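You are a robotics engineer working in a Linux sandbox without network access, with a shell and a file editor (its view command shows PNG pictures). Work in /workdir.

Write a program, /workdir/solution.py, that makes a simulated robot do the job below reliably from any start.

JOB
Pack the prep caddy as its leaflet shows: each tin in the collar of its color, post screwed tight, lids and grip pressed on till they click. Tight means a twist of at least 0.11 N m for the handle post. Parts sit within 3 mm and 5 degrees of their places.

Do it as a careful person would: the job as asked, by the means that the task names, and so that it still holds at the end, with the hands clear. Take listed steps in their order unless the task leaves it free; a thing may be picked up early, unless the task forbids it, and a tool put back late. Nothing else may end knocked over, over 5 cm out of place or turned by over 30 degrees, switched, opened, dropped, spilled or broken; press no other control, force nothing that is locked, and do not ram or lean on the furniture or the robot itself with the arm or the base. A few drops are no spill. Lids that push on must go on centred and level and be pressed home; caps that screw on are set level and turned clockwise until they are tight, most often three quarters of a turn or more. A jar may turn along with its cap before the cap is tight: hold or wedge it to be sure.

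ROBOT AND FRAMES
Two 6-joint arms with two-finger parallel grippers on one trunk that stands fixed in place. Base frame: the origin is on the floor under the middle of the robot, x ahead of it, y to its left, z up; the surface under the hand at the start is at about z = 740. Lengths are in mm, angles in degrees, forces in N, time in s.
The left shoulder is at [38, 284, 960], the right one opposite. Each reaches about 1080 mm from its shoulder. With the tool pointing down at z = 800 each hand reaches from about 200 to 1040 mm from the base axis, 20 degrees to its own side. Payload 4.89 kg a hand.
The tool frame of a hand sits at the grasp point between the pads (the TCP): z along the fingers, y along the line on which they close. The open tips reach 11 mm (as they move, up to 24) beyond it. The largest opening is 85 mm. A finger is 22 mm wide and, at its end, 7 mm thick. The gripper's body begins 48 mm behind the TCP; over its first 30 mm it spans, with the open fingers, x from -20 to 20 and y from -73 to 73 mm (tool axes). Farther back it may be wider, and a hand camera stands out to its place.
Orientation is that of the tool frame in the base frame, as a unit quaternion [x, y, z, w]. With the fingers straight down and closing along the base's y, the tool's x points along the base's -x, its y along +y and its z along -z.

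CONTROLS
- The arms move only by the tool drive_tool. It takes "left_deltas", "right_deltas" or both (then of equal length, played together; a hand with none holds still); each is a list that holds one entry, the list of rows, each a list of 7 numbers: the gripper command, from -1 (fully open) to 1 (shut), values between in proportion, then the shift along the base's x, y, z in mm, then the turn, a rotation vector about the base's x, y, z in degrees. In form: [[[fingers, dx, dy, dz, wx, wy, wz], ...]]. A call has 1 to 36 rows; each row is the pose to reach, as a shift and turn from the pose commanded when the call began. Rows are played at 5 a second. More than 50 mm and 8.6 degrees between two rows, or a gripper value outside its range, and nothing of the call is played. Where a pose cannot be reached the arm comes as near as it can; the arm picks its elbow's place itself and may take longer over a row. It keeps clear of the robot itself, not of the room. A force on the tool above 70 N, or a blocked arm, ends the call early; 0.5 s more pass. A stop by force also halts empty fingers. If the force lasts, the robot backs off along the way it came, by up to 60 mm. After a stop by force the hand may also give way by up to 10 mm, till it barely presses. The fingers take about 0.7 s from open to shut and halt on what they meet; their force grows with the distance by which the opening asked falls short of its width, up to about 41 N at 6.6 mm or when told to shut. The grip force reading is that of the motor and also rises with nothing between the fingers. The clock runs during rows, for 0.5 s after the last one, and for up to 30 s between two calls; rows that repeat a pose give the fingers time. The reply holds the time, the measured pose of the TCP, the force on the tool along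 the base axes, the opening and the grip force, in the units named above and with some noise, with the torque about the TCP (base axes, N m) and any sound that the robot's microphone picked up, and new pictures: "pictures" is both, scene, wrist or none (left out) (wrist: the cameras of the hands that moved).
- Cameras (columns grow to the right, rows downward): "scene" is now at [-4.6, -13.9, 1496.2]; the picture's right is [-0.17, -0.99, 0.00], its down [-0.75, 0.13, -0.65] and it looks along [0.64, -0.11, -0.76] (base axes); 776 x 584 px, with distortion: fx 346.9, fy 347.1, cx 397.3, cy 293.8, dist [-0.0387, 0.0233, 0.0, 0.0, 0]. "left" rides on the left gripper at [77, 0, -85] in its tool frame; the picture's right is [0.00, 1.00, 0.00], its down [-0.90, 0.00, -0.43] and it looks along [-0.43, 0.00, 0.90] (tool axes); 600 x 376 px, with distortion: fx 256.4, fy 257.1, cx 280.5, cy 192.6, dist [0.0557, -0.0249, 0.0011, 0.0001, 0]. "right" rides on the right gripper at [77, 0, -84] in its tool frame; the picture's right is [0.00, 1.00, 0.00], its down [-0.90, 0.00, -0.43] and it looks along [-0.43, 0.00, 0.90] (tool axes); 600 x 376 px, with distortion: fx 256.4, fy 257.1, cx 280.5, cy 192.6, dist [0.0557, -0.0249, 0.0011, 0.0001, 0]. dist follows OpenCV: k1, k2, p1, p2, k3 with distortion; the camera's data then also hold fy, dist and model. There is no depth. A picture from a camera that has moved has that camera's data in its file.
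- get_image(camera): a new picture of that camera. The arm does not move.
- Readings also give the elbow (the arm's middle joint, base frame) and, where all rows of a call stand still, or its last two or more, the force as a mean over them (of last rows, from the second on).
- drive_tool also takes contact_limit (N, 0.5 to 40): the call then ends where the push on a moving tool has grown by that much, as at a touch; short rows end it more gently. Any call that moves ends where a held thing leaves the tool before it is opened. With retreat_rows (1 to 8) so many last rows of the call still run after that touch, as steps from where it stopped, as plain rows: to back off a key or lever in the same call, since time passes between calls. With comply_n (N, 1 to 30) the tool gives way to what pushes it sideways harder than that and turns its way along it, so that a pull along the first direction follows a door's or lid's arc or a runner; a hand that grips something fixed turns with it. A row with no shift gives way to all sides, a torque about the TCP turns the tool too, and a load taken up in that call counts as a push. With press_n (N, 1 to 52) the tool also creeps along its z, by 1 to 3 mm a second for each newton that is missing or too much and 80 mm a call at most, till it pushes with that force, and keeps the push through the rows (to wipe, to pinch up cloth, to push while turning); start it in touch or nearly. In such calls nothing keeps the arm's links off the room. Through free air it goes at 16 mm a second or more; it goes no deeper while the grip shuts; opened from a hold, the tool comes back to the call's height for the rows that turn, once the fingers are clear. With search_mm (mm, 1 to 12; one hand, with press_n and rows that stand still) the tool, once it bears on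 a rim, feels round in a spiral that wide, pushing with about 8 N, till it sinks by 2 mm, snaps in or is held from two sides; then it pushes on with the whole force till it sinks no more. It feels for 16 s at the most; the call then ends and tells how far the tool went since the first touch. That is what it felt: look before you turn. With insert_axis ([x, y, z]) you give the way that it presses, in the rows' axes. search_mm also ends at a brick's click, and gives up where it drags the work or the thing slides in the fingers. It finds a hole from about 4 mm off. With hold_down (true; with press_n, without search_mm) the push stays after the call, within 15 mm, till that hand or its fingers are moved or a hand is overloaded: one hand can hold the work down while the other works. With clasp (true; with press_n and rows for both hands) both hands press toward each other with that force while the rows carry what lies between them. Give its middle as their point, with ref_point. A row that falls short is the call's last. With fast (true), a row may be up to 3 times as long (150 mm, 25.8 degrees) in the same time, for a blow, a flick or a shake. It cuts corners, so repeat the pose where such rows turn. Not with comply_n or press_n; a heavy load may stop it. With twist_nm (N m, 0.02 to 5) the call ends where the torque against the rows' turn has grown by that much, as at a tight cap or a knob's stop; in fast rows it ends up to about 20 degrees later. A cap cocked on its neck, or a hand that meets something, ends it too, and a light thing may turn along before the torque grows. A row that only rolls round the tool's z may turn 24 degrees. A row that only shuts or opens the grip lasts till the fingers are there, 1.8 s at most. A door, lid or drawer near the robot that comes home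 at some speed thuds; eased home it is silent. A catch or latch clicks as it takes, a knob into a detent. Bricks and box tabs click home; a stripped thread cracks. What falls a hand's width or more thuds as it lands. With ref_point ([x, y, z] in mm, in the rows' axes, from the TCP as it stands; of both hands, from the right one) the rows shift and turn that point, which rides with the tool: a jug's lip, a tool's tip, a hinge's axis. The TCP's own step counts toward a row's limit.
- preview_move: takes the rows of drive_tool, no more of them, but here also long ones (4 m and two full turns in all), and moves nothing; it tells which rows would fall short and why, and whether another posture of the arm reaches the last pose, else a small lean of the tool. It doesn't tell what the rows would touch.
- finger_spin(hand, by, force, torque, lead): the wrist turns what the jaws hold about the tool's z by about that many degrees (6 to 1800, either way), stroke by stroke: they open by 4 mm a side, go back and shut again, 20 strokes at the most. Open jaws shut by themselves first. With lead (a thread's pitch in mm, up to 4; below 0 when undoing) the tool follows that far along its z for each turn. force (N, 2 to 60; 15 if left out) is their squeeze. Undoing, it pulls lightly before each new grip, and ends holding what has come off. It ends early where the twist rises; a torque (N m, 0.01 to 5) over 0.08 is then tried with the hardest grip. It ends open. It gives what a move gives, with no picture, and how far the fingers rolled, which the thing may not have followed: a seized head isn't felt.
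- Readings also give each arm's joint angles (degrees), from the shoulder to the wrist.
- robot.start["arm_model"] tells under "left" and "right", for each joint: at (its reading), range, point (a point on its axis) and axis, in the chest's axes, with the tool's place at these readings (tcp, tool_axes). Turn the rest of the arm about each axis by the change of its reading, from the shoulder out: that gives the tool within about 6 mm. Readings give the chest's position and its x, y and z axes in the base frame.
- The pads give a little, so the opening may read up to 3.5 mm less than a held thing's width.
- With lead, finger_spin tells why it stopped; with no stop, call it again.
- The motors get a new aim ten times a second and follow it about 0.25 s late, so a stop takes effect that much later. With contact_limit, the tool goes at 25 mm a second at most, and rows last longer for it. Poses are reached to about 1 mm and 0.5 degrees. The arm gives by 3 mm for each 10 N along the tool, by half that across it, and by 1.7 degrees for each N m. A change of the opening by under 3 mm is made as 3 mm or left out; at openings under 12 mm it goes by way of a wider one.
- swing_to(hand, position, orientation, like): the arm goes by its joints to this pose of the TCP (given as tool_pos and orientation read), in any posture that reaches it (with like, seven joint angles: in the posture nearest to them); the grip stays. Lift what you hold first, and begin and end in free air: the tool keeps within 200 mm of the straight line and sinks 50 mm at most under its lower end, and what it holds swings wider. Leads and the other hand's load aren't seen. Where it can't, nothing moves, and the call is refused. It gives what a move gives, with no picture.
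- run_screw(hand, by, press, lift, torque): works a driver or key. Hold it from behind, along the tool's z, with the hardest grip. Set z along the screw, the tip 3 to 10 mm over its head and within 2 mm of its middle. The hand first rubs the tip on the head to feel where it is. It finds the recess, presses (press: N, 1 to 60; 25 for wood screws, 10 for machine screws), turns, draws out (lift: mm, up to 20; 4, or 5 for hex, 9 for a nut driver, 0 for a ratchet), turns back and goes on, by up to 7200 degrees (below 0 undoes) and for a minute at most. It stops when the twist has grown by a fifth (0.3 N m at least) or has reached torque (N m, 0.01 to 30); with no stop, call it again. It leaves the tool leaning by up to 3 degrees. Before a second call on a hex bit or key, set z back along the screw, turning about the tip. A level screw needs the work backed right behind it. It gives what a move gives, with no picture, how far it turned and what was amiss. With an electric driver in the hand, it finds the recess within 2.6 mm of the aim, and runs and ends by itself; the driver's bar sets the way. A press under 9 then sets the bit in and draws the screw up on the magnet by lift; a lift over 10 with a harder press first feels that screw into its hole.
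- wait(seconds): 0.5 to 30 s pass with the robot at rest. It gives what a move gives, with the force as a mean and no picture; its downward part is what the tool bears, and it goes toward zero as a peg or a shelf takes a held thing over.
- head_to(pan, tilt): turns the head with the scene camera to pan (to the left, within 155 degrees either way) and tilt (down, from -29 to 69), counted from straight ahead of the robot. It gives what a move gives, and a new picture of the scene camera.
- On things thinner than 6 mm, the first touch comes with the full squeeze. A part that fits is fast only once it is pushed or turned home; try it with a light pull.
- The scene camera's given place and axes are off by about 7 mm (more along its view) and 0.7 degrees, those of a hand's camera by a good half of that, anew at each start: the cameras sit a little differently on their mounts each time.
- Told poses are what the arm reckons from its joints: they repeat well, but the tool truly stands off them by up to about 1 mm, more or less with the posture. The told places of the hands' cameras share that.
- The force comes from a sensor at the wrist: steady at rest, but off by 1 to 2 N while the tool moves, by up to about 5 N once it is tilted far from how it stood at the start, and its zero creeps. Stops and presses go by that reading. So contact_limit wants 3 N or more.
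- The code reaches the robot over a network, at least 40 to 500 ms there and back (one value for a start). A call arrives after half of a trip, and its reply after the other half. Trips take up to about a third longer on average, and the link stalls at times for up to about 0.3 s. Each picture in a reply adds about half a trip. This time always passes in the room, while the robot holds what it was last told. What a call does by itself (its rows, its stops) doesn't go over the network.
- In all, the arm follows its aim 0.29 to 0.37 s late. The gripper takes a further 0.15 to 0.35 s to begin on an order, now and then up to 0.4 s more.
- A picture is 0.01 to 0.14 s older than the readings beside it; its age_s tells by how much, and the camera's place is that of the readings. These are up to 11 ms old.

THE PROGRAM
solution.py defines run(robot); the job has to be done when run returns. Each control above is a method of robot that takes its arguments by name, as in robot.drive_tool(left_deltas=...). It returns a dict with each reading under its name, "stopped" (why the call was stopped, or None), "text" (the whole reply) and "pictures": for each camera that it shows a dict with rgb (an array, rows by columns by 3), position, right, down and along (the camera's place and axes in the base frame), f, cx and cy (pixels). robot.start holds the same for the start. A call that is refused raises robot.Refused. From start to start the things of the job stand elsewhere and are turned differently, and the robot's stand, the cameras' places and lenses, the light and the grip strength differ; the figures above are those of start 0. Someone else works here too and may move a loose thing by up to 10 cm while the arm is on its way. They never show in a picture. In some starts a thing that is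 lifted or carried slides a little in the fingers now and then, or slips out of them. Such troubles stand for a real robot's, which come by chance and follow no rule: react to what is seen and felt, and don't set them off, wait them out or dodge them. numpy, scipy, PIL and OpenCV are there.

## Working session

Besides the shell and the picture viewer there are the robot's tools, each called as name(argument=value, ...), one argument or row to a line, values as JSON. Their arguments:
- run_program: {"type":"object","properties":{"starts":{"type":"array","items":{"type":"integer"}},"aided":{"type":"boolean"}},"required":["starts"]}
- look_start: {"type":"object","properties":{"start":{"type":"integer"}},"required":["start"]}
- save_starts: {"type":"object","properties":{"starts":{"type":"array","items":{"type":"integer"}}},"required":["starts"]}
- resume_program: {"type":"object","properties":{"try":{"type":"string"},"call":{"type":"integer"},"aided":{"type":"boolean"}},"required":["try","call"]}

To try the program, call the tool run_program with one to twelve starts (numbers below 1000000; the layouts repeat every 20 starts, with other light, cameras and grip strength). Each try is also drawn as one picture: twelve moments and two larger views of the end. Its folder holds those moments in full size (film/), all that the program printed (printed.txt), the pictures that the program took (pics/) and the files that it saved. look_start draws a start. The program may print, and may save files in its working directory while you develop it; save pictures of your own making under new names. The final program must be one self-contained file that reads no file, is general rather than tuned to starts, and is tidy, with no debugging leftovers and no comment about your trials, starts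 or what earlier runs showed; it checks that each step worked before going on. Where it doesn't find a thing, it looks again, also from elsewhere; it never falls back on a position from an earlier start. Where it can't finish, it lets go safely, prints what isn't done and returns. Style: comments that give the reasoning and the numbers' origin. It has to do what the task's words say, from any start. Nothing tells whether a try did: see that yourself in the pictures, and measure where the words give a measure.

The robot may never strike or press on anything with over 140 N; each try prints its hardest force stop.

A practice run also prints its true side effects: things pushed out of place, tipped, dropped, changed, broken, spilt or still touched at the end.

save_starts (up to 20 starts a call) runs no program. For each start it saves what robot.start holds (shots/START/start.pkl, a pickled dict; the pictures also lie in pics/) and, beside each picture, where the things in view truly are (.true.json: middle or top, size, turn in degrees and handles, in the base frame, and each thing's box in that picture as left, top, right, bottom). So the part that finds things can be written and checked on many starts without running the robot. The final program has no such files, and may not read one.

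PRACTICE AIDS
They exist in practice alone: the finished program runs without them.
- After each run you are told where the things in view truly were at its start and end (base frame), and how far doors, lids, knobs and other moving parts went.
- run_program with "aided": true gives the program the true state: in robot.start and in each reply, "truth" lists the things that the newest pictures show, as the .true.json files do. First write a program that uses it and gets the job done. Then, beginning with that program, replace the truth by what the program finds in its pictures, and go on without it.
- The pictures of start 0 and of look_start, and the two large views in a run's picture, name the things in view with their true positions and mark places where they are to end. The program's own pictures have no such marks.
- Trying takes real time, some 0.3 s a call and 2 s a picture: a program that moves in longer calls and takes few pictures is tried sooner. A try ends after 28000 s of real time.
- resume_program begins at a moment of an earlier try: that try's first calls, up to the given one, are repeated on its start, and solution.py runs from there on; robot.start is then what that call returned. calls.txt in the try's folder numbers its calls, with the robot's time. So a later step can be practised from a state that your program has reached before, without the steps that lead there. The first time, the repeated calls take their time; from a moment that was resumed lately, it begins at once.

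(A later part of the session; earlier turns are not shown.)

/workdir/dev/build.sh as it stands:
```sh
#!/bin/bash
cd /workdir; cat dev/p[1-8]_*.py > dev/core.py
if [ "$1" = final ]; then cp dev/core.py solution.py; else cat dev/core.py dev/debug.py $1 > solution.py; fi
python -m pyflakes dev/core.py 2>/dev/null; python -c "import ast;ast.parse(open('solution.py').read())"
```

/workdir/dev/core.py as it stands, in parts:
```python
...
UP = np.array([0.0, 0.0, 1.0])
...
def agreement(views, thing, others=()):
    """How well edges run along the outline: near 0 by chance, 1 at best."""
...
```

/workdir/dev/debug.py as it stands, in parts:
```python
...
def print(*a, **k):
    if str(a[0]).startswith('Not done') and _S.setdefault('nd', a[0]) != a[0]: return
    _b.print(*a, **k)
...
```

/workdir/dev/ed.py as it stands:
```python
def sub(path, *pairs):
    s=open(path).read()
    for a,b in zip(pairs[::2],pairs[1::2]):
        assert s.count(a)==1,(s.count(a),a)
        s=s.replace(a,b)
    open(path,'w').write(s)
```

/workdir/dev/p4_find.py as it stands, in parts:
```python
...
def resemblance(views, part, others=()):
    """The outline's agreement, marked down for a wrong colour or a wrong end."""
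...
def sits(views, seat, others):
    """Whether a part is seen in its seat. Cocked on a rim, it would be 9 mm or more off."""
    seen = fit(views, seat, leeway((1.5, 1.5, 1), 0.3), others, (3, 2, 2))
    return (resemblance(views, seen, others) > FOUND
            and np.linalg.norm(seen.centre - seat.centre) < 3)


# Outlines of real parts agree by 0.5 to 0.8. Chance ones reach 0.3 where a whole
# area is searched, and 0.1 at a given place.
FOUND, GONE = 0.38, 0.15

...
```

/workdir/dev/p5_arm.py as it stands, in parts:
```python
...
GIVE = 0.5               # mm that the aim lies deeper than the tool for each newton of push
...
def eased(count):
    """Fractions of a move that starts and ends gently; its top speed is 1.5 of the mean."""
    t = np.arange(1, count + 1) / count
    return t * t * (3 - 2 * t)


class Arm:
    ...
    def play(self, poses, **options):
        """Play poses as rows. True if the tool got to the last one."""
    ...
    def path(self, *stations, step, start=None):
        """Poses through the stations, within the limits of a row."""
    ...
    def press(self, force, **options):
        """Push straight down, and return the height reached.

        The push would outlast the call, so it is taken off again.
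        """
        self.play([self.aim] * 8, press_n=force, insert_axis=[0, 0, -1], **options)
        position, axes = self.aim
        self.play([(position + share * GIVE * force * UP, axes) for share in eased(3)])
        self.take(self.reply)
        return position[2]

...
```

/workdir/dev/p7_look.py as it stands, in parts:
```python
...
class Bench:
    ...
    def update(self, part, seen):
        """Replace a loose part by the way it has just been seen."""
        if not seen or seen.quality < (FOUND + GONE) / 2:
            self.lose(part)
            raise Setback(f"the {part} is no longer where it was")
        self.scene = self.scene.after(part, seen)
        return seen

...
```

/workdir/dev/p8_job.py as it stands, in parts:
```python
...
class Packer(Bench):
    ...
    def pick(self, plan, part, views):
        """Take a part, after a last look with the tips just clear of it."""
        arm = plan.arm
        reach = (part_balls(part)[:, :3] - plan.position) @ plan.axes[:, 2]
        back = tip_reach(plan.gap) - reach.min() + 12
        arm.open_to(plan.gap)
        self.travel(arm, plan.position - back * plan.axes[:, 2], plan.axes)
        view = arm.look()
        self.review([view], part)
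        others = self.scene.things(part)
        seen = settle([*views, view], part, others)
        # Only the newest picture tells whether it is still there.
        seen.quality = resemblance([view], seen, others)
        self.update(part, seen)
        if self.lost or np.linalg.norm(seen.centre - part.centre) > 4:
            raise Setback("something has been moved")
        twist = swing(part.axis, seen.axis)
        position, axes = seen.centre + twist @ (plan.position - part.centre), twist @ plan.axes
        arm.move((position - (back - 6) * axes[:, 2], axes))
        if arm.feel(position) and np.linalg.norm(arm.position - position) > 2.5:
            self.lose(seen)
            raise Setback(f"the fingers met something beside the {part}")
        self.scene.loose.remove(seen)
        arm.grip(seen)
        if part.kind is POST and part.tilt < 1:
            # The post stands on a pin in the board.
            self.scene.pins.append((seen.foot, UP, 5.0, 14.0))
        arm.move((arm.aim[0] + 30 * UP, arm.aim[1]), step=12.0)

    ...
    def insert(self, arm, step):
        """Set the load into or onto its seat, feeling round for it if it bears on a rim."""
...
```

run_program(
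  starts=[40,45,42],
  aided=true,
)

```text
start 40: the program ran to its end; ended at 765 s after 327 calls; force stops 0; side effects: none; picture: runs/009_start40/film.png
truly, at the start (base frame, mm): tin of diced onion middle [542.0, 223.0, 775.0], turned 20.0 degrees; tin of diced poblano middle [649.0, 117.0, 775.0], turned 137.0 degrees; tin of diced chile middle [623.0, 195.0, 775.0], turned -90.0 degrees; tin of white beans middle [756.0, 285.0, 775.0], turned -37.0 degrees; tin of minced garlic middle [553.0, 125.0, 775.0], turned -90.0 degrees; window lid middle [468.0, -233.0, 754.0], turned 174.0 degrees; window lid middle [474.0, -369.0, 755.0], turned -16.0 degrees; window lid middle [623.0, -280.0, 758.0], turned -90.0 degrees; window lid middle [558.0, -428.0, 754.0], turned 82.0 degrees; window lid middle [671.0, -365.0, 758.0], turned -34.0 degrees; handle post middle [708.0, -205.0, 806.0], turned -90.0 degrees; ball grip middle [713.0, -270.0, 769.0], turned -90.0 degrees; prep caddy middle [623.0, -45.0, 767.0], turned -90.0 degrees; bamboo prep board middle [623.0, -45.0, 752.0], turned -90.0 degrees; caddy leaflet middle [883.0, -30.0, 873.0], turned -90.0 degrees
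truly, at the end (base frame, mm): tin of diced onion middle [557.0, -45.0, 791.0], turned 27.0 degrees; tin of diced poblano middle [602.0, -108.0, 791.0], turned 139.0 degrees; tin of diced chile middle [676.0, -84.0, 791.0], turned -90.0 degrees; tin of white beans middle [677.0, -6.0, 791.0], turned -37.0 degrees; tin of minced garlic middle [603.0, 19.0, 791.0], turned -90.0 degrees; window lid middle [676.0, -84.0, 811.0], turned 174.0 degrees; window lid middle [603.0, 19.0, 811.0], turned -15.0 degrees; window lid middle [557.0, -45.0, 811.0], turned -90.0 degrees; window lid middle [677.0, -6.0, 811.0], turned 22.0 degrees; window lid middle [602.0, -108.0, 811.0], turned -27.0 degrees; handle post middle [623.0, -45.0, 823.0], turned -84.0 degrees; ball grip middle [623.0, -45.0, 884.0], turned -92.0 degrees
Setback: it slipped out of the fingers.

start 45: the program ran to its end; ended at 799 s after 332 calls; force stops 0; side effects: none; picture: runs/009_start45/film.png
truly, at the start (base frame, mm): tin of diced onion middle [604.0, 309.0, 775.0], turned -82.0 degrees; tin of diced poblano middle [656.0, 178.0, 775.0], turned -89.0 degrees; tin of diced chile middle [435.0, 229.0, 763.0], turned 88.0 degrees; tin of white beans middle [717.0, 275.0, 775.0], turned 36.0 degrees; tin of minced garlic middle [570.0, 200.0, 775.0], turned 160.0 degrees; window lid middle [630.0, -323.0, 758.0], turned -56.0 degrees; window lid middle [514.0, -238.0, 758.0], turned -14.0 degrees; window lid middle [705.0, -227.0, 758.0], turned -138.0 degrees; window lid middle [521.0, -343.0, 758.0], turned -76.0 degrees; window lid middle [708.0, -305.0, 758.0], turned -90.0 degrees; handle post middle [708.0, -155.0, 806.0], turned -90.0 degrees; ball grip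 middle [575.0, -162.0, 769.0], turned -153.0 degrees; prep caddy middle [623.0, 5.0, 767.0], turned -90.0 degrees; bamboo prep board middle [623.0, 5.0, 752.0], turned -90.0 degrees; caddy leaflet middle [868.0, 5.0, 873.0], turned -90.0 degrees
truly, at the end (base frame, mm): tin of diced onion middle [557.0, 6.0, 791.0], turned -81.0 degrees; tin of diced poblano middle [603.0, -58.0, 791.0], turned -89.0 degrees; tin of diced chile middle [677.0, -33.0, 791.0], turned 54.0 degrees; tin of white beans middle [677.0, 45.0, 791.0], turned 36.0 degrees; tin of minced garlic middle [603.0, 68.0, 791.0], turned 161.0 degrees; window lid middle [677.0, -33.0, 811.0], turned -56.0 degrees; window lid middle [557.0, 6.0, 811.0], turned -14.0 degrees; window lid middle [677.0, 45.0, 811.0], turned -138.0 degrees; window lid middle [603.0, -58.0, 811.0], turned -76.0 degrees; window lid middle [603.0, 68.0, 811.0], turned -90.0 degrees; handle post middle [623.0, 5.0, 823.0], turned -84.0 degrees; ball grip middle [623.0, 5.0, 884.0], turned -153.0 degrees

start 42: the program ran to its end; ended at 862 s after 362 calls; force stops 0; side effects: none; picture: runs/009_start42/film.png
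truly, at the start (base frame, mm): tin of diced onion middle [831.0, 242.0, 775.0], turned 124.0 degrees; tin of diced poblano middle [864.0, 95.0, 775.0], turned 89.0 degrees; tin of diced chile middle [754.0, 215.0, 775.0], turned 97.0 degrees; tin of white beans middle [964.0, 184.0, 763.0], turned -81.0 degrees; tin of minced garlic middle [703.0, 75.0, 775.0], turned -90.0 degrees; window lid middle [626.0, -264.0, 756.0], turned 69.0 degrees; window lid middle [750.0, -336.0, 758.0], turned -164.0 degrees; window lid middle [658.0, -437.0, 758.0], turned -78.0 degrees; window lid middle [896.0, -467.0, 754.0], turned 147.0 degrees; window lid middle [886.0, -370.0, 758.0], turned 40.0 degrees; handle post middle [858.0, -255.0, 806.0], turned -90.0 degrees; ball grip middle [776.0, -264.0, 769.0], turned -68.0 degrees; prep caddy middle [773.0, -95.0, 767.0], turned -90.0 degrees; bamboo prep board middle [773.0, -95.0, 752.0], turned -90.0 degrees
truly, at the end (base frame, mm): tin of diced onion middle [708.0, -95.0, 791.0], turned 124.0 degrees; tin of diced poblano middle [754.0, -158.0, 791.0], turned 89.0 degrees; tin of diced chile middle [827.0, -134.0, 791.0], turned 98.0 degrees; tin of white beans middle [827.0, -56.0, 791.0], turned 113.0 degrees; tin of minced garlic middle [753.0, -32.0, 791.0], turned -90.0 degrees; window lid middle [753.0, -32.0, 811.0], turned 68.0 degrees; window lid middle [827.0, -134.0, 811.0], turned -164.0 degrees; window lid middle [754.0, -158.0, 811.0], turned -78.0 degrees; window lid middle [827.0, -56.0, 811.0], turned -171.0 degrees; window lid middle [708.0, -95.0, 811.0], turned 40.0 degrees; handle post middle [774.0, -95.0, 823.0], turned -84.0 degrees; ball grip middle [774.0, -95.0, 884.0], turned -68.0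 degrees
Setback: the white tin is no longer where it was.
```

```bash
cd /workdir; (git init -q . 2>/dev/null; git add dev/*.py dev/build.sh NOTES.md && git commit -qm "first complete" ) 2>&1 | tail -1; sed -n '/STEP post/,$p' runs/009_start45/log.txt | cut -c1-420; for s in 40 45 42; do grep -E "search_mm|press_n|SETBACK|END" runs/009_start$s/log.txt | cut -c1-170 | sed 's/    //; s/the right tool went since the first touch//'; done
```

```text
bash: line 107: git: command not found
[286 598s] STEP post None post[ 707.4 -155.6  806.5] t0.0@-5 q0.64
[288 602s]   seen post[ 707.7 -155.5  806.5] t0.0@4 q0.68 d [ 0.3  0.1 -0. ]
[288 602s]   plan right lean0 yaw0 gap 44.6 cost 0 
[291 606s]   seen post[ 707.7 -155.5  806.5] t0.0@-3 q0.70 d [-0.  0.  0.]
[293 613s]      r {'contact_limit': 5.0} [707.2, -155.3, 839.5] F [0.1, 0.9, 0.8] gap 45.2 
[297 621s]   load post[623.3   4.1 849.9] t0.4@-78 q0.73 slid [ 0.2 -0.4  0.1] 0.4 gap 22.8
[297 621s]   caddy [623.    4.7 768. ] 180.1 0.68
[299 626s]      r {'contact_limit': 5.0} [622.8, 5.0, 860.7] F [0.2, 0.2, 1.2] gap 22.8 TOUCH 
[299 626s]   proud 4.9
[303 635s]      r {'contact_limit': 5.0} [623.0, 4.4, 859.6] F [0.1, -0.1, 0.8] gap 32.8 
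[304 701s]      r {'hand': 'right', 'by': 1440, 'force': 30, 'torque': 0.18, 'lead': 1.25} [623.2, 5.0, 857.9] F [0.1, 0.6, 0.8] gap 34.8 fingers rolled: 1030.0 | strokes: 7
[305 748s]      r {'hand': 'right', 'by': 1440, 'force': 30, 'torque': 0.18, 'lead': 1.25} [623.2, 5.2, 857.4] F [-0.6, 0.6, 1.0] gap 34.8 fingers rolled: 413.0 | strokes: 5 | stopped: the twist at the wrist rose to the torque asked for
[308 751s]   caddy [623.1   4.5 768. ] 180.1 0.7
[308 751s]   sits True post [-0.2 -0.2  0.1] 0.61
[308 751s] STEP grip None grip[ 575.1 -162.3  769.5] t0.0@-78 q0.73
[310 755s]   seen grip[ 574.9 -162.4  769.5] t0.0@-176 q0.69 d [-0.2 -0.1  0. ]
[310 755s]   plan right lean0 yaw0 gap 60.0 cost 2 
[313 760s]   seen grip[ 574.7 -162.3  769.5] t0.0@-3 q0.71 d [-0.2  0.1  0. ]
[315 765s]      r {'contact_limit': 5.0} [574.8, -162.0, 785.2] F [0.3, 0.1, 0.1] gap 60.8 
[319 774s]   load grip[622.4   4.7 909.4] t0.2@178 q0.54 slid [ 0.5 -0.1 -0.6] 0.2 gap 36.4
[319 774s]   caddy [623.1   4.7 768. ] 180.1 0.66
[321 778s]      r {'contact_limit': 5.0} [623.6, 5.0, 901.2] F [-0.5, -0.2, 2.2] gap 36.4 TOUCH 
[321 778s]   proud 2.4
[327 788s]      r {'contact_limit': 5.0} [622.7, 5.0, 926.1] F [0.0, 0.0, 1.4] gap 0.0 TOUCH 
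[327 788s]   proud 0.6
[328 790s]      r {'press_n': 25, 'comply_n': 3} [622.2, 4.7, 924.8] F [-0.8, -0.3, 25.0] gap 0.0 heard: snap
[331 794s]   caddy [623.2   4.6 768. ] 180.1 0.65
[331 794s]   sits True grip [ 0.1 -0.1  0.1] 0.44
[332 799s] END cpu 39 pics 82
[95 200s]   SETBACK it slipped out of the fingers ['travel', 'move', 'play', 'take']
[149 310s]  l {'press_n': 10, 'search_mm': 4} [600.8, -108.4, 809.0] F [0.7, 0.7, 1.3] gap 47.6 the left tool went since the first touch: [-2.5, 0.5, 0.3] | stopped i
[174 356s]  r {'press_n': 25, 'comply_n': 3} [556.5, -45.2, 840.8] F [-2.0, -0.3, 23.0] gap 0.0 heard: snap
[197 396s]  r {'press_n': 25, 'comply_n': 3} [602.9, -106.7, 840.8] F [-2.0, -0.1, 24.2] gap 0.0 heard: snap
[224 449s]  r {'press_n': 25, 'comply_n': 3} [676.2, -83.5, 840.9] F [-2.9, -0.7, 25.2] gap 0.0 heard: snap
[251 508s]  r {'press_n': 25, 'comply_n': 3} [676.9, -6.0, 841.1] F [-2.4, -0.9, 24.4] gap 0.0 heard: snap
[278 562s]  r {'press_n': 25, 'comply_n': 3} [603.1, 18.7, 840.7] F [-2.1, -1.4, 25.0] gap 0.0 heard: snap
[323 757s]  r {'press_n': 25, 'comply_n': 3} [623.3, -43.7, 925.7] F [-1.1, -2.3, 23.5] gap 0.0 heard: snap
[327 765s] END cpu 38 pics 83
[191 422s]  r {'press_n': 25, 'comply_n': 3} [556.0, 4.2, 840.2] F [-2.2, -0.9, 24.6] gap 0.0 heard: snap
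[214 464s]  r {'press_n': 25, 'comply_n': 3} [601.9, -58.0, 840.2] F [-2.8, -0.4, 24.2] gap 0.0 heard: snap
[237 507s]  r {'press_n': 25, 'comply_n': 3} [676.2, -33.7, 840.3] F [-2.1, -0.6, 25.0] gap 0.0 heard: snap
[260 551s]  r {'press_n': 25, 'comply_n': 3} [676.4, 43.7, 840.2] F [-2.3, -0.8, 23.9] gap 0.0 heard: snap
[283 595s]  r {'press_n': 25, 'comply_n': 3} [602.7, 67.3, 840.1] F [-2.7, 0.0, 24.2] gap 0.0 heard: snap
[328 790s]  r {'press_n': 25, 'comply_n': 3} [622.2, 4.7, 924.8] F [-0.8, -0.3, 25.0] gap 0.0 heard: snap
[332 799s] END cpu 39 pics 82
[147 326s]   SETBACK the white tin is no longer where it was ['pack', 'advance', 'pick', 'update']
[211 467s]  r {'press_n': 25, 'comply_n': 3} [706.2, -96.2, 840.8] F [-2.9, 0.2, 25.6] gap 0.0 heard: snap
[234 507s]  r {'press_n': 25, 'comply_n': 3} [753.0, -157.8, 840.5] F [-4.9, -2.2, 25.8] gap 0.0 heard: snap
[257 546s]  r {'press_n': 25, 'comply_n': 3} [826.6, -133.8, 840.7] F [-4.7, 0.2, 25.0] gap 0.0 heard: snap
[278 595s]  r {'press_n': 10, 'search_mm': 4} [826.7, -56.0, 827.7] F [0.0, -0.4, 2.2] gap 53.6 : [0.1, -0.2, -6.9] | stopped
[286 609s]  r {'press_n': 25, 'comply_n': 3} [826.7, -56.0, 840.5] F [-3.2, 0.0, 25.3] gap 0.0 heard: snap
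[313 662s]  r {'press_n': 25, 'comply_n': 3} [752.1, -32.3, 840.6] F [-3.4, -2.3, 24.8] gap 0.0 heard: snap
[358 853s]  r {'press_n': 25, 'comply_n': 3} [772.8, -96.1, 925.2] F [-3.1, -0.5, 25.3] gap 0.0 heard: snap
[362 862s] END cpu 42 pics 93
```

View /workdir/runs/009_start45/film.png

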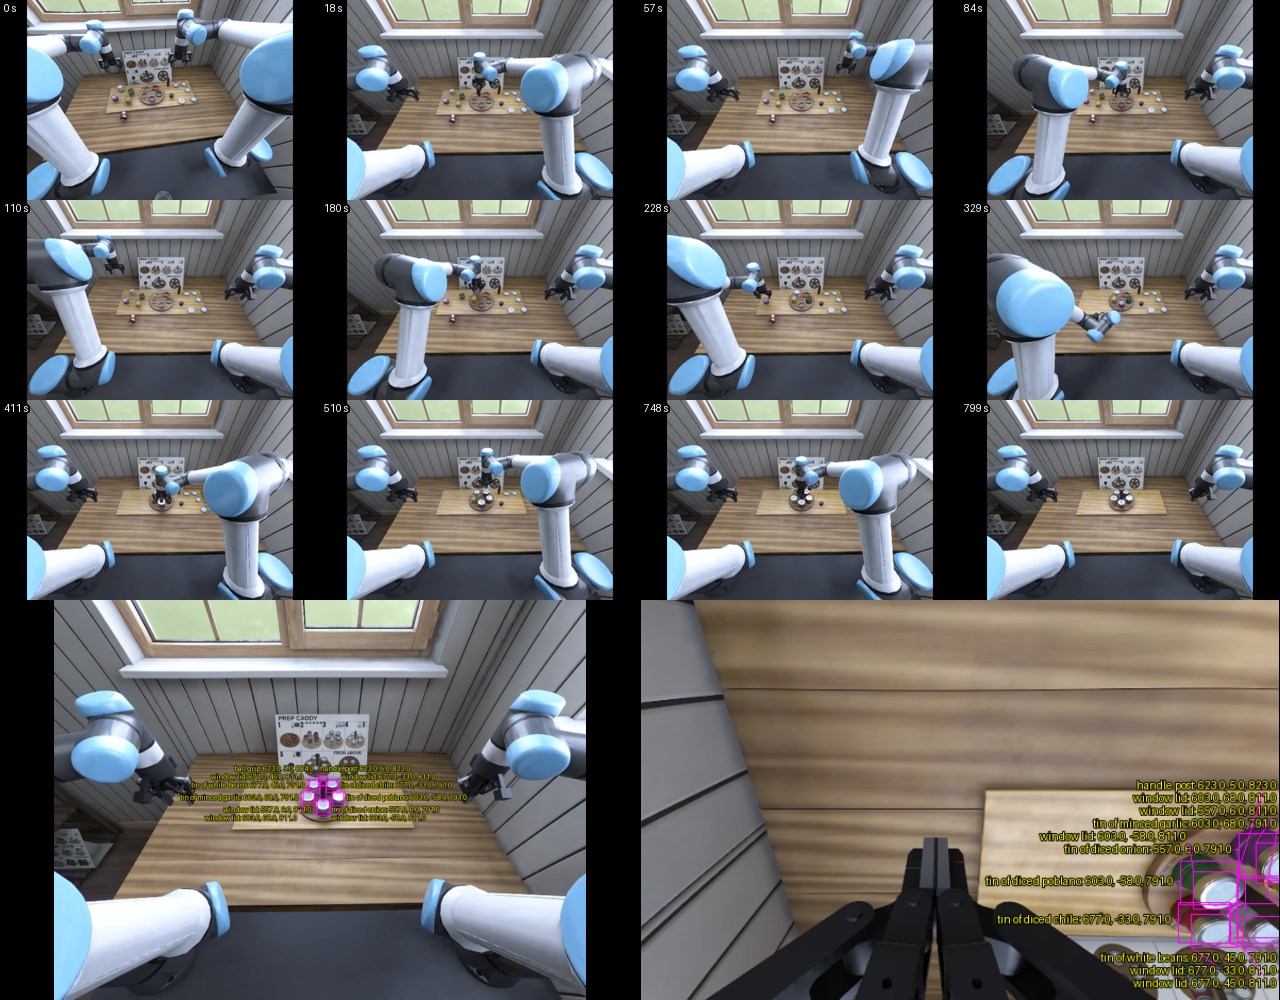

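```bash
cd /workdir && mkdir -p bak/v1 && cp dev/p*.py dev/debug.py bak/v1/; awk '/^\[(95|10[0-9]|14[3-9]|15[0-4]) /' runs/009_start40/log.txt | cut -c1-330; echo; awk '/^\[(14[0-9]|15[0-6]|27[4-8]) /' runs/009_start42/log.txt | cut -c1-330;  sed -n '/STEP post/,/STEP grip/p' runs/009_start42/log.txt | grep "hand" | cut -c80-300; cat runs/009*/log.txt | grep -E "sits True|  load" | awk '{print $3,$4,$5,$6,$NF}' | grep sits | awk '{print $3,$NF}' | sort | awk '{a[$1]=a[$1]" "$2} END{for(k in a) print k,a[k]}'
```

```text
[95 200s]      l {} [481.3, 76.4, 853.5] F [0.5, -0.3, 0.4] gap 13.3 stopped in row 12 (left hand): the held thing left the tool; the commanded pose is now the measured one
[95 200s]   SETBACK it slipped out of the fingers ['travel', 'move', 'play', 'take']
[103 218s]   sits False purple tin [-2.3 -0.4 -0.4] 0.08
[103 218s] found 1 of 1 in 3 purple tin[497.3 113.5 775. ] t0.0@-157 q0.58
[103 218s] STEP tin purple purple tin[497.3 113.5 775. ] t0.0@-157 q0.58
[105 222s]   seen purple tin[497.1 113.4 775. ] t0.0@-178 q0.56 d [-0.2 -0.1  0. ]
[105 222s]   plan left lean0 yaw0 gap 70.0 cost 14 
[108 227s]   seen purple tin[496.9 113.2 775. ] t0.0@-171 q0.79 d [-0.2 -0.2 -0. ]
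[146 299s]   load green tin[ 603.2 -108.1  816.7] t0.3@-145 q0.81 slid [-0.6  0.1 -0.1] 0.3 gap 47.6
[146 299s]   caddy [623.  -45.8 768. ] 180.3 0.75
[148 303s]      l {'contact_limit': 5.0} [603.4, -109.1, 819.6] F [0.0, -0.4, -1.5] gap 47.6 TOUCH 
[148 303s]   proud 10.7
[149 310s]      l {'press_n': 10, 'search_mm': 4} [600.8, -108.4, 809.0] F [0.7, 0.7, 1.3] gap 47.6 the left tool went since the first touch: [-2.5, 0.5, 0.3] | stopped in row 8 (left hand): it sank and bears again, or is held from two sides; the commanded pose is now the measured one
[153 315s]   caddy [622.7 -46.2 768. ] 180.1 0.74
[153 315s]   sits True green tin [-1.2 -0.1  0. ] 0.78
[153 315s] STEP lid purple lid[ 623.  -279.3  758. ] t0.0@-70 q0.59

[144 320s]   seen white tin[852.  197.1 776. ] t90.0@180 q0.48 d [ 0.2 -7.2 -0. ]
[144 320s]   plan left lean45 yaw-0 gap 70.0 cost 47 RESTAGE white tin[831.8 184.3 775. ] t0.0@0 q0.48
[147 326s]   seen white tin[851.8 197.1 776. ] t90.0@180 q0.25 d [-0.1  0.  -0. ]
[147 326s]   LOSE white tin[852.  197.1 776. ] t90.0@180 q0.48
[147 326s]   SETBACK the white tin is no longer where it was ['pack', 'advance', 'pick', 'update']
[155 345s]   sits False white tin [-0.2 -0.4  0.3] 0.03
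[155 345s] found 1 of 1 in 3 white tin[851.7 197.2 776. ] t90.0@180 q0.54
[155 345s] STEP tin white white tin[851.7 197.2 776. ] t90.0@180 q0.54
[275 587s]   load lid[825.8 -57.2 834.1] t0.3@107 q0.55 slid [ 0.2 -0.4 -0.2] 0.3 gap 54.0
[275 587s]   caddy [772.9 -95.4 768. ] 179.9 0.63
[277 590s]      r {'contact_limit': 5.0} [826.5, -56.5, 835.1] F [-1.4, 0.4, 0.8] gap 54.0 TOUCH 
[277 590s]   proud 7.2
[278 595s]      r {'press_n': 10, 'search_mm': 4} [826.7, -56.0, 827.7] F [0.0, -0.4, 2.2] gap 53.6 the right tool went since the first touch: [0.1, -0.2, -6.9] | stopped in row 8 (right hand): it sank and bears again, or is held from two sides; the commanded pose is now the measured one
ead': 1.25} [773.6, -95.2, 856.3] F [-1.5, -0.1, 0.2] gap 34.9 fingers rolled: 1040.0 | strokes: 7
ead': 1.25} [773.6, -95.0, 855.4] F [-1.4, 0.1, -0.1] gap 34.9 fingers rolled: 382.0 | strokes: 5 | stopped: the twist at the wrist rose to the torque asked for
purple  0.71 0.75 0.75
red  0.69 0.7 0.72
lid  0.5 0.51 0.53 0.53 0.54 0.57 0.57 0.57 0.57 0.57 0.57 0.6 0.62 0.63 0.64
yellow  0.63 0.68 0.69
white  0.59 0.72 0.76
post  0.56 0.61 0.61
grip  0.43 0.43 0.44
green  0.76 0.76 0.78
```

```bash
cd /workdir && python - <<'E'
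import sys; sys.path.insert(0,'dev')
from ed import sub
sub('dev/p5_arm.py','''        self.play([(position + share * GIVE * force * UP, axes) for share in eased(3)])
''','''        push = max(self.reply[f"{self.name}_ft_force"][2], 0)
        self.play([(position + share * GIVE * push * UP, axes) for share in eased(3)])
''')
sub('dev/p8_job.py','seen.quality = resemblance([view], seen, others)','seen.quality = agreement([view], seen, others)')
sub('dev/p4_find.py','''area is searched, and 0.1 at a given place.
FOUND, GONE = 0.38, 0.15''','''area is searched, and 0.1 at a given place.
FOUND, THERE, GONE = 0.38, 0.28, 0.15''','return (resemblance(views, seen, others) > FOUND','return (resemblance(views, seen, others) > THERE')
sub('dev/p7_look.py','(FOUND + GONE) / 2','THERE')
E
dev/build.sh; cat > dev/rep.sh <<'E'
#!/bin/bash
# short report of a batch: rep.sh 010
for d in /workdir/runs/$1_*; do echo "== $(basename $d) searches $(grep -c search_mm $d/log.txt) press40 $(grep -c "press_n': 40" $d/log.txt) press52 $(grep -c "press_n': 52" $d/log.txt) $(grep END $d/log.txt)"
grep -E "SETBACK|LOSE|found|RESTAGE|Error" $d/log.txt | grep -v "found 12 of 12" | cut -c1-${2:-130} | head -${3:-8}
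python3 - $d <<'P'
import re,sys
for l in open(sys.argv[1]+'/log.txt'):
    m=re.search(r'q([\d.-]+) slid \[(.*)\] ([\d.]+)',l)
    if m and (max(abs(float(x)) for x in m.group(2).split())>2.2 or float(m.group(3))>2.5 or float(m.group(1))<0.42): print(l.strip()[:130])
P
done
E
chmod +x dev/rep.sh
```

```text
(no output)
```

run_program(
  starts=[41,43,44,46,47,48,49,50,51,52],
  aided=true,
)

```text
start 41: the program ran to its end; ended at 870 s after 370 calls; force stops 0; side effects: none; picture: runs/010_start41/film.png
truly, at the start (base frame, mm): tin of diced onion middle [616.0, 255.0, 775.0], turned -105.0 degrees; tin of diced poblano middle [813.0, 235.0, 775.0], turned 9.0 degrees; tin of diced chile middle [674.0, 362.0, 775.0], turned -20.0 degrees; tin of white beans middle [772.0, 350.0, 775.0], turned 144.0 degrees; tin of minced garlic middle [653.0, 175.0, 775.0], turned -90.0 degrees; window lid middle [638.0, -165.0, 758.0], turned -90.0 degrees; window lid middle [638.0, -250.0, 758.0], turned -90.0 degrees; window lid middle [605.0, -349.0, 758.0], turned -116.0 degrees; window lid middle [762.0, -307.0, 758.0], turned -136.0 degrees; window lid middle [856.0, -355.0, 755.0], turned -41.0 degrees; handle post middle [808.0, -155.0, 806.0], turned -90.0 degrees; ball grip middle [795.0, -214.0, 769.0], turned 47.0 degrees; prep caddy middle [723.0, 5.0, 767.0], turned -90.0 degrees; bamboo prep board middle [723.0, 5.0, 752.0], turned -90.0 degrees
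truly, at the end (base frame, mm): tin of diced onion middle [658.0, 5.0, 791.0], turned -105.0 degrees; tin of diced poblano middle [703.0, -58.0, 791.0], turned 9.0 degrees; tin of diced chile middle [777.0, -34.0, 791.0], turned -18.0 degrees; tin of white beans middle [778.0, 44.0, 791.0], turned 144.0 degrees; tin of minced garlic middle [703.0, 68.0, 791.0], turned -91.0 degrees; window lid middle [777.0, -34.0, 811.0], turned -97.0 degrees; window lid middle [778.0, 44.0, 811.0], turned -90.0 degrees; window lid middle [703.0, -58.0, 811.0], turned -116.0 degrees; window lid middle [658.0, 5.0, 811.0], turned -136.0 degrees; window lid middle [703.0, 68.0, 811.0], turned -25.0 degrees; handle post middle [723.0, 5.0, 823.0], turned -82.0 degrees; ball grip middle [723.0, 5.0, 884.0], turned 47.0 degrees
Setback: a move ended early: out of reach.
Setback: a move ended early: out of reach.
Setback: a move ended early: out of reach.
Setback: the yellow tin is no longer where it was.
Setback: the yellow tin is no longer where it was.
Setback: it slipped out of the fingers.

start 43: the program ran to its end; ended at 788 s after 320 calls; force stops 0; side effects: none; picture: runs/010_start43/film.png
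truly, at the start (base frame, mm): tin of diced onion middle [576.0, 347.0, 769.0], turned -89.0 degrees; tin of diced poblano middle [690.0, 146.0, 775.0], turned -77.0 degrees; tin of diced chile middle [687.0, 344.0, 769.0], turned -24.0 degrees; tin of white beans middle [720.0, 222.0, 775.0], turned 31.0 degrees; tin of minced garlic middle [569.0, 159.0, 775.0], turned -73.0 degrees; window lid middle [521.0, -200.0, 758.0], turned -178.0 degrees; window lid middle [489.0, -377.0, 758.0], turned -92.0 degrees; window lid middle [774.0, -361.0, 754.0], turned -63.0 degrees; window lid middle [630.0, -303.0, 758.0], turned 118.0 degrees; window lid middle [692.0, -383.0, 758.0], turned -176.0 degrees; handle post middle [708.0, -205.0, 806.0], turned -90.0 degrees; ball grip middle [653.0, -202.0, 769.0], turned 34.0 degrees; prep caddy middle [623.0, -45.0, 767.0], turned -90.0 degrees; bamboo prep board middle [623.0, -45.0, 752.0], turned -90.0 degrees; caddy leaflet middle [881.0, -88.0, 873.0], turned -91.0 degrees
truly, at the end (base frame, mm): tin of diced onion middle [557.0, -45.0, 791.0], turned -89.0 degrees; tin of diced poblano middle [603.0, -108.0, 791.0], turned -77.0 degrees; tin of diced chile middle [677.0, -84.0, 791.0], turned -25.0 degrees; tin of white beans middle [677.0, -6.0, 791.0], turned 30.0 degrees; tin of minced garlic middle [603.0, 18.0, 791.0], turned -73.0 degrees; window lid middle [677.0, -6.0, 811.0], turned -176.0 degrees; window lid middle [557.0, -45.0, 811.0], turned -92.0 degrees; window lid middle [677.0, -84.0, 811.0], turned -77.0 degrees; window lid middle [603.0, 18.0, 811.0], turned 118.0 degrees; window lid middle [603.0, -108.0, 811.0], turned -179.0 degrees; handle post middle [623.0, -45.0, 823.0], turned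 -84.0 degrees; ball grip middle [623.0, -45.0, 884.0], turned 34.0 degrees
Setback: the lid is no longer where it was.

start 44: the program ran to its end; ended at 727 s after 312 calls; force stops 0; side effects: none; picture: runs/010_start44/film.png
truly, at the start (base frame, mm): tin of diced onion middle [636.0, 396.0, 775.0], turned 63.0 degrees; tin of diced poblano middle [848.0, 225.0, 775.0], turned -90.0 degrees; tin of diced chile middle [773.0, 295.0, 775.0], turned -90.0 degrees; tin of white beans middle [933.0, 369.0, 769.0], turned -146.0 degrees; tin of minced garlic middle [703.0, 225.0, 775.0], turned -90.0 degrees; window lid middle [701.0, -166.0, 758.0], turned 90.0 degrees; window lid middle [688.0, -270.0, 758.0], turned 55.0 degrees; window lid middle [773.0, -180.0, 758.0], turned -90.0 degrees; window lid middle [782.0, -278.0, 758.0], turned 25.0 degrees; window lid middle [885.0, -299.0, 758.0], turned -9.0 degrees; handle post middle [858.0, -105.0, 806.0], turned -90.0 degrees; ball grip middle [863.0, -170.0, 769.0], turned -90.0 degrees; prep caddy middle [773.0, 55.0, 767.0], turned -90.0 degrees; bamboo prep board middle [773.0, 55.0, 752.0], turned -90.0 degrees
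truly, at the end (base frame, mm): tin of diced onion middle [707.0, 56.0, 791.0], turned 74.0 degrees; tin of diced poblano middle [753.0, -7.0, 791.0], turned -90.0 degrees; tin of diced chile middle [827.0, 17.0, 791.0], turned -90.0 degrees; tin of white beans middle [826.0, 95.0, 791.0], turned -148.0 degrees; tin of minced garlic middle [753.0, 119.0, 791.0], turned -90.0 degrees; window lid middle [826.0, 95.0, 811.0], turned 90.0 degrees; window lid middle [753.0, -7.0, 811.0], turned 55.0 degrees; window lid middle [753.0, 119.0, 811.0], turned -90.0 degrees; window lid middle [707.0, 56.0, 811.0], turned 25.0 degrees; window lid middle [827.0, 17.0, 811.0], turned -9.0 degrees; handle post middle [773.0, 55.0, 823.0], turned -83.0 degrees; ball grip middle [773.0, 55.0, 884.0], turned -90.0 degrees
Setback: the purple tin is no longer where it was.

start 46: the program ran to its end; ended at 741 s after 304 calls; force stops 0; side effects: none; picture: runs/010_start46/film.png
truly, at the start (base frame, mm): tin of diced onion middle [516.0, 216.0, 770.0], turned -35.0 degrees; tin of diced poblano middle [776.0, 142.0, 775.0], turned -93.0 degrees; tin of diced chile middle [673.0, 195.0, 775.0], turned -90.0 degrees; tin of white beans middle [775.0, 307.0, 775.0], turned -77.0 degrees; tin of minced garlic middle [603.0, 125.0, 775.0], turned -90.0 degrees; window lid middle [588.0, -215.0, 758.0], turned -90.0 degrees; window lid middle [527.0, -325.0, 756.0], turned 113.0 degrees; window lid middle [673.0, -280.0, 758.0], turned -90.0 degrees; window lid middle [650.0, -397.0, 758.0], turned -137.0 degrees; window lid middle [734.0, -401.0, 758.0], turned -170.0 degrees; handle post middle [758.0, -205.0, 806.0], turned -90.0 degrees; ball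 grip middle [735.0, -254.0, 769.0], turned -174.0 degrees; prep caddy middle [673.0, -45.0, 767.0], turned -90.0 degrees; bamboo prep board middle [673.0, -45.0, 752.0], turned -90.0 degrees; caddy leaflet middle [930.0, -28.0, 873.0], turned -89.0 degrees
truly, at the end (base frame, mm): tin of diced onion middle [607.0, -44.0, 791.0], turned -33.0 degrees; tin of diced poblano middle [653.0, -107.0, 791.0], turned -93.0 degrees; tin of diced chile middle [727.0, -83.0, 791.0], turned -90.0 degrees; tin of white beans middle [727.0, -5.0, 791.0], turned -78.0 degrees; tin of minced garlic middle [653.0, 19.0, 791.0], turned -74.0 degrees; window lid middle [607.0, -44.0, 811.0], turned -90.0 degrees; window lid middle [727.0, -5.0, 811.0], turned 114.0 degrees; window lid middle [653.0, 19.0, 811.0], turned -87.0 degrees; window lid middle [653.0, -107.0, 811.0], turned -136.0 degrees; window lid middle [727.0, -83.0, 811.0], turned -170.0 degrees; handle post middle [674.0, -44.0, 823.0], turned -84.0 degrees; ball grip middle [674.0, -44.0, 884.0], turned -174.0 degrees

start 47: the program ran to its end; ended at 1122 s after 438 calls; force stops 0; side effects: none; picture: runs/010_start47/film.png
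truly, at the start (base frame, mm): tin of diced onion middle [437.0, 267.0, 764.0], turned -91.0 degrees; tin of diced poblano middle [698.0, 175.0, 775.0], turned -90.0 degrees; tin of diced chile middle [623.0, 245.0, 775.0], turned -90.0 degrees; tin of white beans middle [730.0, 315.0, 775.0], turned -94.0 degrees; tin of minced garlic middle [553.0, 175.0, 775.0], turned -90.0 degrees; window lid middle [585.0, -314.0, 758.0], turned -18.0 degrees; window lid middle [501.0, -303.0, 758.0], turned -25.0 degrees; window lid middle [623.0, -230.0, 758.0], turned -90.0 degrees; window lid middle [665.0, -348.0, 758.0], turned -98.0 degrees; window lid middle [751.0, -327.0, 758.0], turned 176.0 degrees; handle post middle [708.0, -155.0, 806.0], turned -90.0 degrees; ball grip middle [713.0, -220.0, 769.0], turned -90.0 degrees; prep caddy middle [623.0, 5.0, 767.0], turned -90.0 degrees; bamboo prep board middle [623.0, 5.0, 752.0], turned -90.0 degrees; caddy leaflet middle [868.0, 5.0, 873.0], turned -90.0 degrees
truly, at the end (base frame, mm): tin of diced onion middle [558.0, 5.0, 791.0], turned -167.0 degrees; tin of diced poblano middle [604.0, -58.0, 791.0], turned -90.0 degrees; tin of diced chile middle [678.0, -33.0, 791.0], turned -90.0 degrees; tin of white beans middle [677.0, 44.0, 791.0], turned -94.0 degrees; tin of minced garlic middle [603.0, 68.0, 791.0], turned -77.0 degrees; window lid middle [677.0, 44.0, 811.0], turned -18.0 degrees; window lid middle [603.0, 68.0, 811.0], turned -21.0 degrees; window lid middle [558.0, 5.0, 811.0], turned -90.0 degrees; window lid middle [678.0, -33.0, 811.0], turned -98.0 degrees; window lid middle [604.0, -58.0, 811.0], turned 177.0 degrees; handle post middle [624.0, 5.0, 823.0], turned -82.0 degrees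; ball grip middle [624.0, 5.0, 884.0], turned -90.0 degrees
Setback: it slipped out of the fingers.
Setback: it slipped out of the fingers.
Setback: it slipped out of the fingers.

start 48: the program ran to its end; ended at 720 s after 303 calls; force stops 0; side effects: none; picture: runs/010_start48/film.png
truly, at the start (base frame, mm): tin of diced onion middle [572.0, 321.0, 775.0], turned 28.0 degrees; tin of diced poblano middle [748.0, 175.0, 775.0], turned -90.0 degrees; tin of diced chile middle [546.0, 235.0, 775.0], turned 168.0 degrees; tin of white beans middle [795.0, 330.0, 775.0], turned 30.0 degrees; tin of minced garlic middle [634.0, 171.0, 775.0], turned 44.0 degrees; window lid middle [588.0, -165.0, 758.0], turned -90.0 degrees; window lid middle [548.0, -245.0, 758.0], turned -2.0 degrees; window lid middle [521.0, -170.0, 754.0], turned -95.0 degrees; window lid middle [626.0, -358.0, 758.0], turned 26.0 degrees; window lid middle [784.0, -310.0, 758.0], turned -63.0 degrees; handle post middle [758.0, -155.0, 806.0], turned -90.0 degrees; ball grip middle [689.0, -210.0, 769.0], turned -109.0 degrees; prep caddy middle [673.0, 5.0, 767.0], turned -90.0 degrees; bamboo prep board middle [673.0, 5.0, 752.0], turned -90.0 degrees
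truly, at the end (base frame, mm): tin of diced onion middle [607.0, 5.0, 791.0], turned 28.0 degrees; tin of diced poblano middle [654.0, -57.0, 791.0], turned -90.0 degrees; tin of diced chile middle [728.0, -34.0, 791.0], turned 168.0 degrees; tin of white beans middle [727.0, 45.0, 791.0], turned 30.0 degrees; tin of minced garlic middle [653.0, 68.0, 791.0], turned 44.0 degrees; window lid middle [727.0, 45.0, 811.0], turned -90.0 degrees; window lid middle [728.0, -34.0, 811.0], turned -2.0 degrees; window lid middle [653.0, 68.0, 811.0], turned -96.0 degrees; window lid middle [654.0, -57.0, 811.0], turned 26.0 degrees; window lid middle [607.0, 5.0, 811.0], turned -63.0 degrees; handle post middle [674.0, 5.0, 823.0], turned -83.0 degrees; ball grip middle [674.0, 5.0, 884.0], turned -109.0 degrees

start 49: the program ran to its end; ended at 768 s after 340 calls; force stops 0; side effects: none; picture: runs/010_start49/film.png
truly, at the start (base frame, mm): tin of diced onion middle [502.0, 274.0, 775.0], turned -180.0 degrees; tin of diced poblano middle [716.0, 157.0, 775.0], turned 36.0 degrees; tin of diced chile middle [633.0, 346.0, 769.0], turned 134.0 degrees; tin of white beans middle [813.0, 314.0, 764.0], turned -96.0 degrees; tin of minced garlic middle [553.0, 125.0, 775.0], turned -90.0 degrees; window lid middle [492.0, -397.0, 756.0], turned 102.0 degrees; window lid middle [499.0, -261.0, 758.0], turned 145.0 degrees; window lid middle [623.0, -280.0, 758.0], turned -90.0 degrees; window lid middle [618.0, -370.0, 758.0], turned -90.0 degrees; window lid middle [707.0, -388.0, 758.0], turned -139.0 degrees; handle post middle [708.0, -205.0, 806.0], turned -90.0 degrees; ball grip middle [713.0, -270.0, 769.0], turned -90.0 degrees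; prep caddy middle [623.0, -45.0, 767.0], turned -90.0 degrees; bamboo prep board middle [623.0, -45.0, 752.0], turned -90.0 degrees
truly, at the end (base frame, mm): tin of diced onion middle [558.0, -44.0, 791.0], turned 180.0 degrees; tin of diced poblano middle [603.0, -107.0, 791.0], turned 37.0 degrees; tin of diced chile middle [677.0, -83.0, 791.0], turned 133.0 degrees; tin of white beans middle [677.0, -5.0, 791.0], turned 136.0 degrees; tin of minced garlic middle [603.0, 19.0, 791.0], turned -90.0 degrees; window lid middle [603.0, 19.0, 811.0], turned 99.0 degrees; window lid middle [558.0, -44.0, 811.0], turned 145.0 degrees; window lid middle [603.0, -107.0, 811.0], turned -90.0 degrees; window lid middle [677.0, -83.0, 811.0], turned -90.0 degrees; window lid middle [677.0, -5.0, 811.0], turned -139.0 degrees; handle post middle [623.0, -44.0, 823.0], turned -84.0 degrees; ball grip middle [623.0, -44.0, 884.0], turned -90.0 degrees

start 50: the program ran to its end; ended at 652 s after 309 calls; force stops 0; side effects: none; picture: runs/010_start50/film.png
truly, at the start (base frame, mm): tin of diced onion middle [626.0, 335.0, 775.0], turned -3.0 degrees; tin of diced poblano middle [724.0, 273.0, 775.0], turned 93.0 degrees; tin of diced chile middle [709.0, 412.0, 775.0], turned -57.0 degrees; tin of white beans middle [463.0, 219.0, 769.0], turned 10.0 degrees; tin of minced garlic middle [577.0, 246.0, 775.0], turned -73.0 degrees; window lid middle [538.0, -115.0, 758.0], turned -90.0 degrees; window lid middle [542.0, -309.0, 758.0], turned 73.0 degrees; window lid middle [487.0, -188.0, 758.0], turned -81.0 degrees; window lid middle [573.0, -225.0, 758.0], turned 65.0 degrees; window lid middle [749.0, -304.0, 756.0], turned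 -49.0 degrees; handle post middle [708.0, -105.0, 806.0], turned -90.0 degrees; ball grip middle [694.0, -157.0, 769.0], turned -146.0 degrees; prep caddy middle [623.0, 55.0, 767.0], turned -90.0 degrees; bamboo prep board middle [623.0, 55.0, 752.0], turned -90.0 degrees; caddy leaflet middle [871.0, 93.0, 873.0], turned -91.0 degrees
truly, at the end (base frame, mm): tin of diced onion middle [558.0, 56.0, 791.0], turned -7.0 degrees; tin of diced poblano middle [604.0, -8.0, 791.0], turned 93.0 degrees; tin of diced chile middle [677.0, 17.0, 791.0], turned -57.0 degrees; tin of white beans middle [677.0, 95.0, 791.0], turned 9.0 degrees; tin of minced garlic middle [604.0, 118.0, 791.0], turned -73.0 degrees; window lid middle [558.0, 56.0, 811.0], turned -90.0 degrees; window lid middle [542.0, -309.0, 758.0], turned 73.0 degrees; window lid middle [604.0, -8.0, 811.0], turned -80.0 degrees; window lid middle [572.0, -224.0, 758.0], turned 60.0 degrees; window lid middle [750.0, -304.0, 755.0], turned -49.0 degrees; handle post middle [708.0, -105.0, 806.0], turned -90.0 degrees; ball grip middle [694.0, -157.0, 769.0], turned -146.0 degrees
Setback: the purple tin is no longer where it was.
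Setback: it slipped out of the fingers.
Setback: the lid didn't go home.
Setback: the lid didn't go home.
Setback: the lid didn't go home.
Setback: the lid didn't go home.
Setback: the lid didn't go home.
Gave up, as the lid didn't go home.
Not done: the lid of the red collar.

start 51: the program ran to its end; ended at 736 s after 332 calls; force stops 0; side effects: none; picture: runs/010_start51/film.png
truly, at the start (base frame, mm): tin of diced onion middle [577.0, 284.0, 775.0], turned 125.0 degrees; tin of diced poblano middle [650.0, 119.0, 775.0], turned 50.0 degrees; tin of diced chile middle [531.0, 207.0, 775.0], turned -102.0 degrees; tin of white beans middle [436.0, 287.0, 763.0], turned -86.0 degrees; tin of minced garlic middle [553.0, 125.0, 775.0], turned -90.0 degrees; window lid middle [492.0, -210.0, 758.0], turned -171.0 degrees; window lid middle [623.0, -295.0, 758.0], turned 119.0 degrees; window lid middle [539.0, -399.0, 758.0], turned -15.0 degrees; window lid middle [656.0, -408.0, 758.0], turned 78.0 degrees; window lid middle [744.0, -353.0, 758.0], turned -7.0 degrees; handle post middle [708.0, -205.0, 806.0], turned -90.0 degrees; ball grip middle [713.0, -270.0, 769.0], turned -90.0 degrees; prep caddy middle [623.0, -45.0, 767.0], turned -90.0 degrees; bamboo prep board middle [623.0, -45.0, 752.0], turned -90.0 degrees; caddy leaflet middle [878.0, -53.0, 873.0], turned -92.0 degrees
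truly, at the end (base frame, mm): tin of diced onion middle [558.0, -44.0, 791.0], turned 125.0 degrees; tin of diced poblano middle [603.0, -108.0, 791.0], turned 50.0 degrees; tin of diced chile middle [677.0, -83.0, 791.0], turned -102.0 degrees; tin of white beans middle [677.0, -5.0, 791.0], turned -107.0 degrees; tin of minced garlic middle [603.0, 19.0, 791.0], turned -90.0 degrees; window lid middle [558.0, -44.0, 811.0], turned -171.0 degrees; window lid middle [603.0, -108.0, 811.0], turned 119.0 degrees; window lid middle [677.0, -5.0, 811.0], turned -15.0 degrees; window lid middle [603.0, 19.0, 811.0], turned 78.0 degrees; window lid middle [677.0, -83.0, 811.0], turned -7.0 degrees; handle post middle [623.0, -45.0, 823.0], turned -84.0 degrees; ball grip middle [623.0, -45.0, 884.0], turned -90.0 degrees

start 52: the program ran to its end; ended at 813 s after 323 calls; force stops 0; side effects: none; picture: runs/010_start52/film.png
truly, at the start (base frame, mm): tin of diced onion middle [881.0, 266.0, 769.0], turned 47.0 degrees; tin of diced poblano middle [814.0, 188.0, 775.0], turned -178.0 degrees; tin of diced chile middle [723.0, 245.0, 775.0], turned -90.0 degrees; tin of white beans middle [828.0, 425.0, 763.0], turned -180.0 degrees; tin of minced garlic middle [700.0, 165.0, 775.0], turned -45.0 degrees; window lid middle [638.0, -165.0, 758.0], turned -90.0 degrees; window lid middle [580.0, -240.0, 757.0], turned -23.0 degrees; window lid middle [843.0, -263.0, 758.0], turned 58.0 degrees; window lid middle [686.0, -339.0, 758.0], turned -13.0 degrees; window lid middle [838.0, -343.0, 758.0], turned 2.0 degrees; handle post middle [808.0, -155.0, 806.0], turned -90.0 degrees; ball grip middle [717.0, -152.0, 769.0], turned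 61.0 degrees; prep caddy middle [723.0, 5.0, 767.0], turned -90.0 degrees; bamboo prep board middle [723.0, 5.0, 752.0], turned -90.0 degrees; caddy leaflet middle [968.0, 5.0, 873.0], turned -90.0 degrees
truly, at the end (base frame, mm): tin of diced onion middle [657.0, 5.0, 791.0], turned 75.0 degrees; tin of diced poblano middle [703.0, -58.0, 791.0], turned -176.0 degrees; tin of diced chile middle [777.0, -33.0, 791.0], turned -90.0 degrees; tin of white beans middle [777.0, 44.0, 791.0], turned 71.0 degrees; tin of minced garlic middle [703.0, 69.0, 791.0], turned -46.0 degrees; window lid middle [703.0, -58.0, 811.0], turned -90.0 degrees; window lid middle [777.0, -33.0, 811.0], turned -21.0 degrees; window lid middle [777.0, 44.0, 811.0], turned 58.0 degrees; window lid middle [657.0, 5.0, 811.0], turned -14.0 degrees; window lid middle [703.0, 69.0, 811.0], turned 2.0 degrees; handle post middle [723.0, 5.0, 823.0], turned -84.0 degrees; ball grip middle [723.0, 5.0, 884.0], turned 61.0 degrees
```

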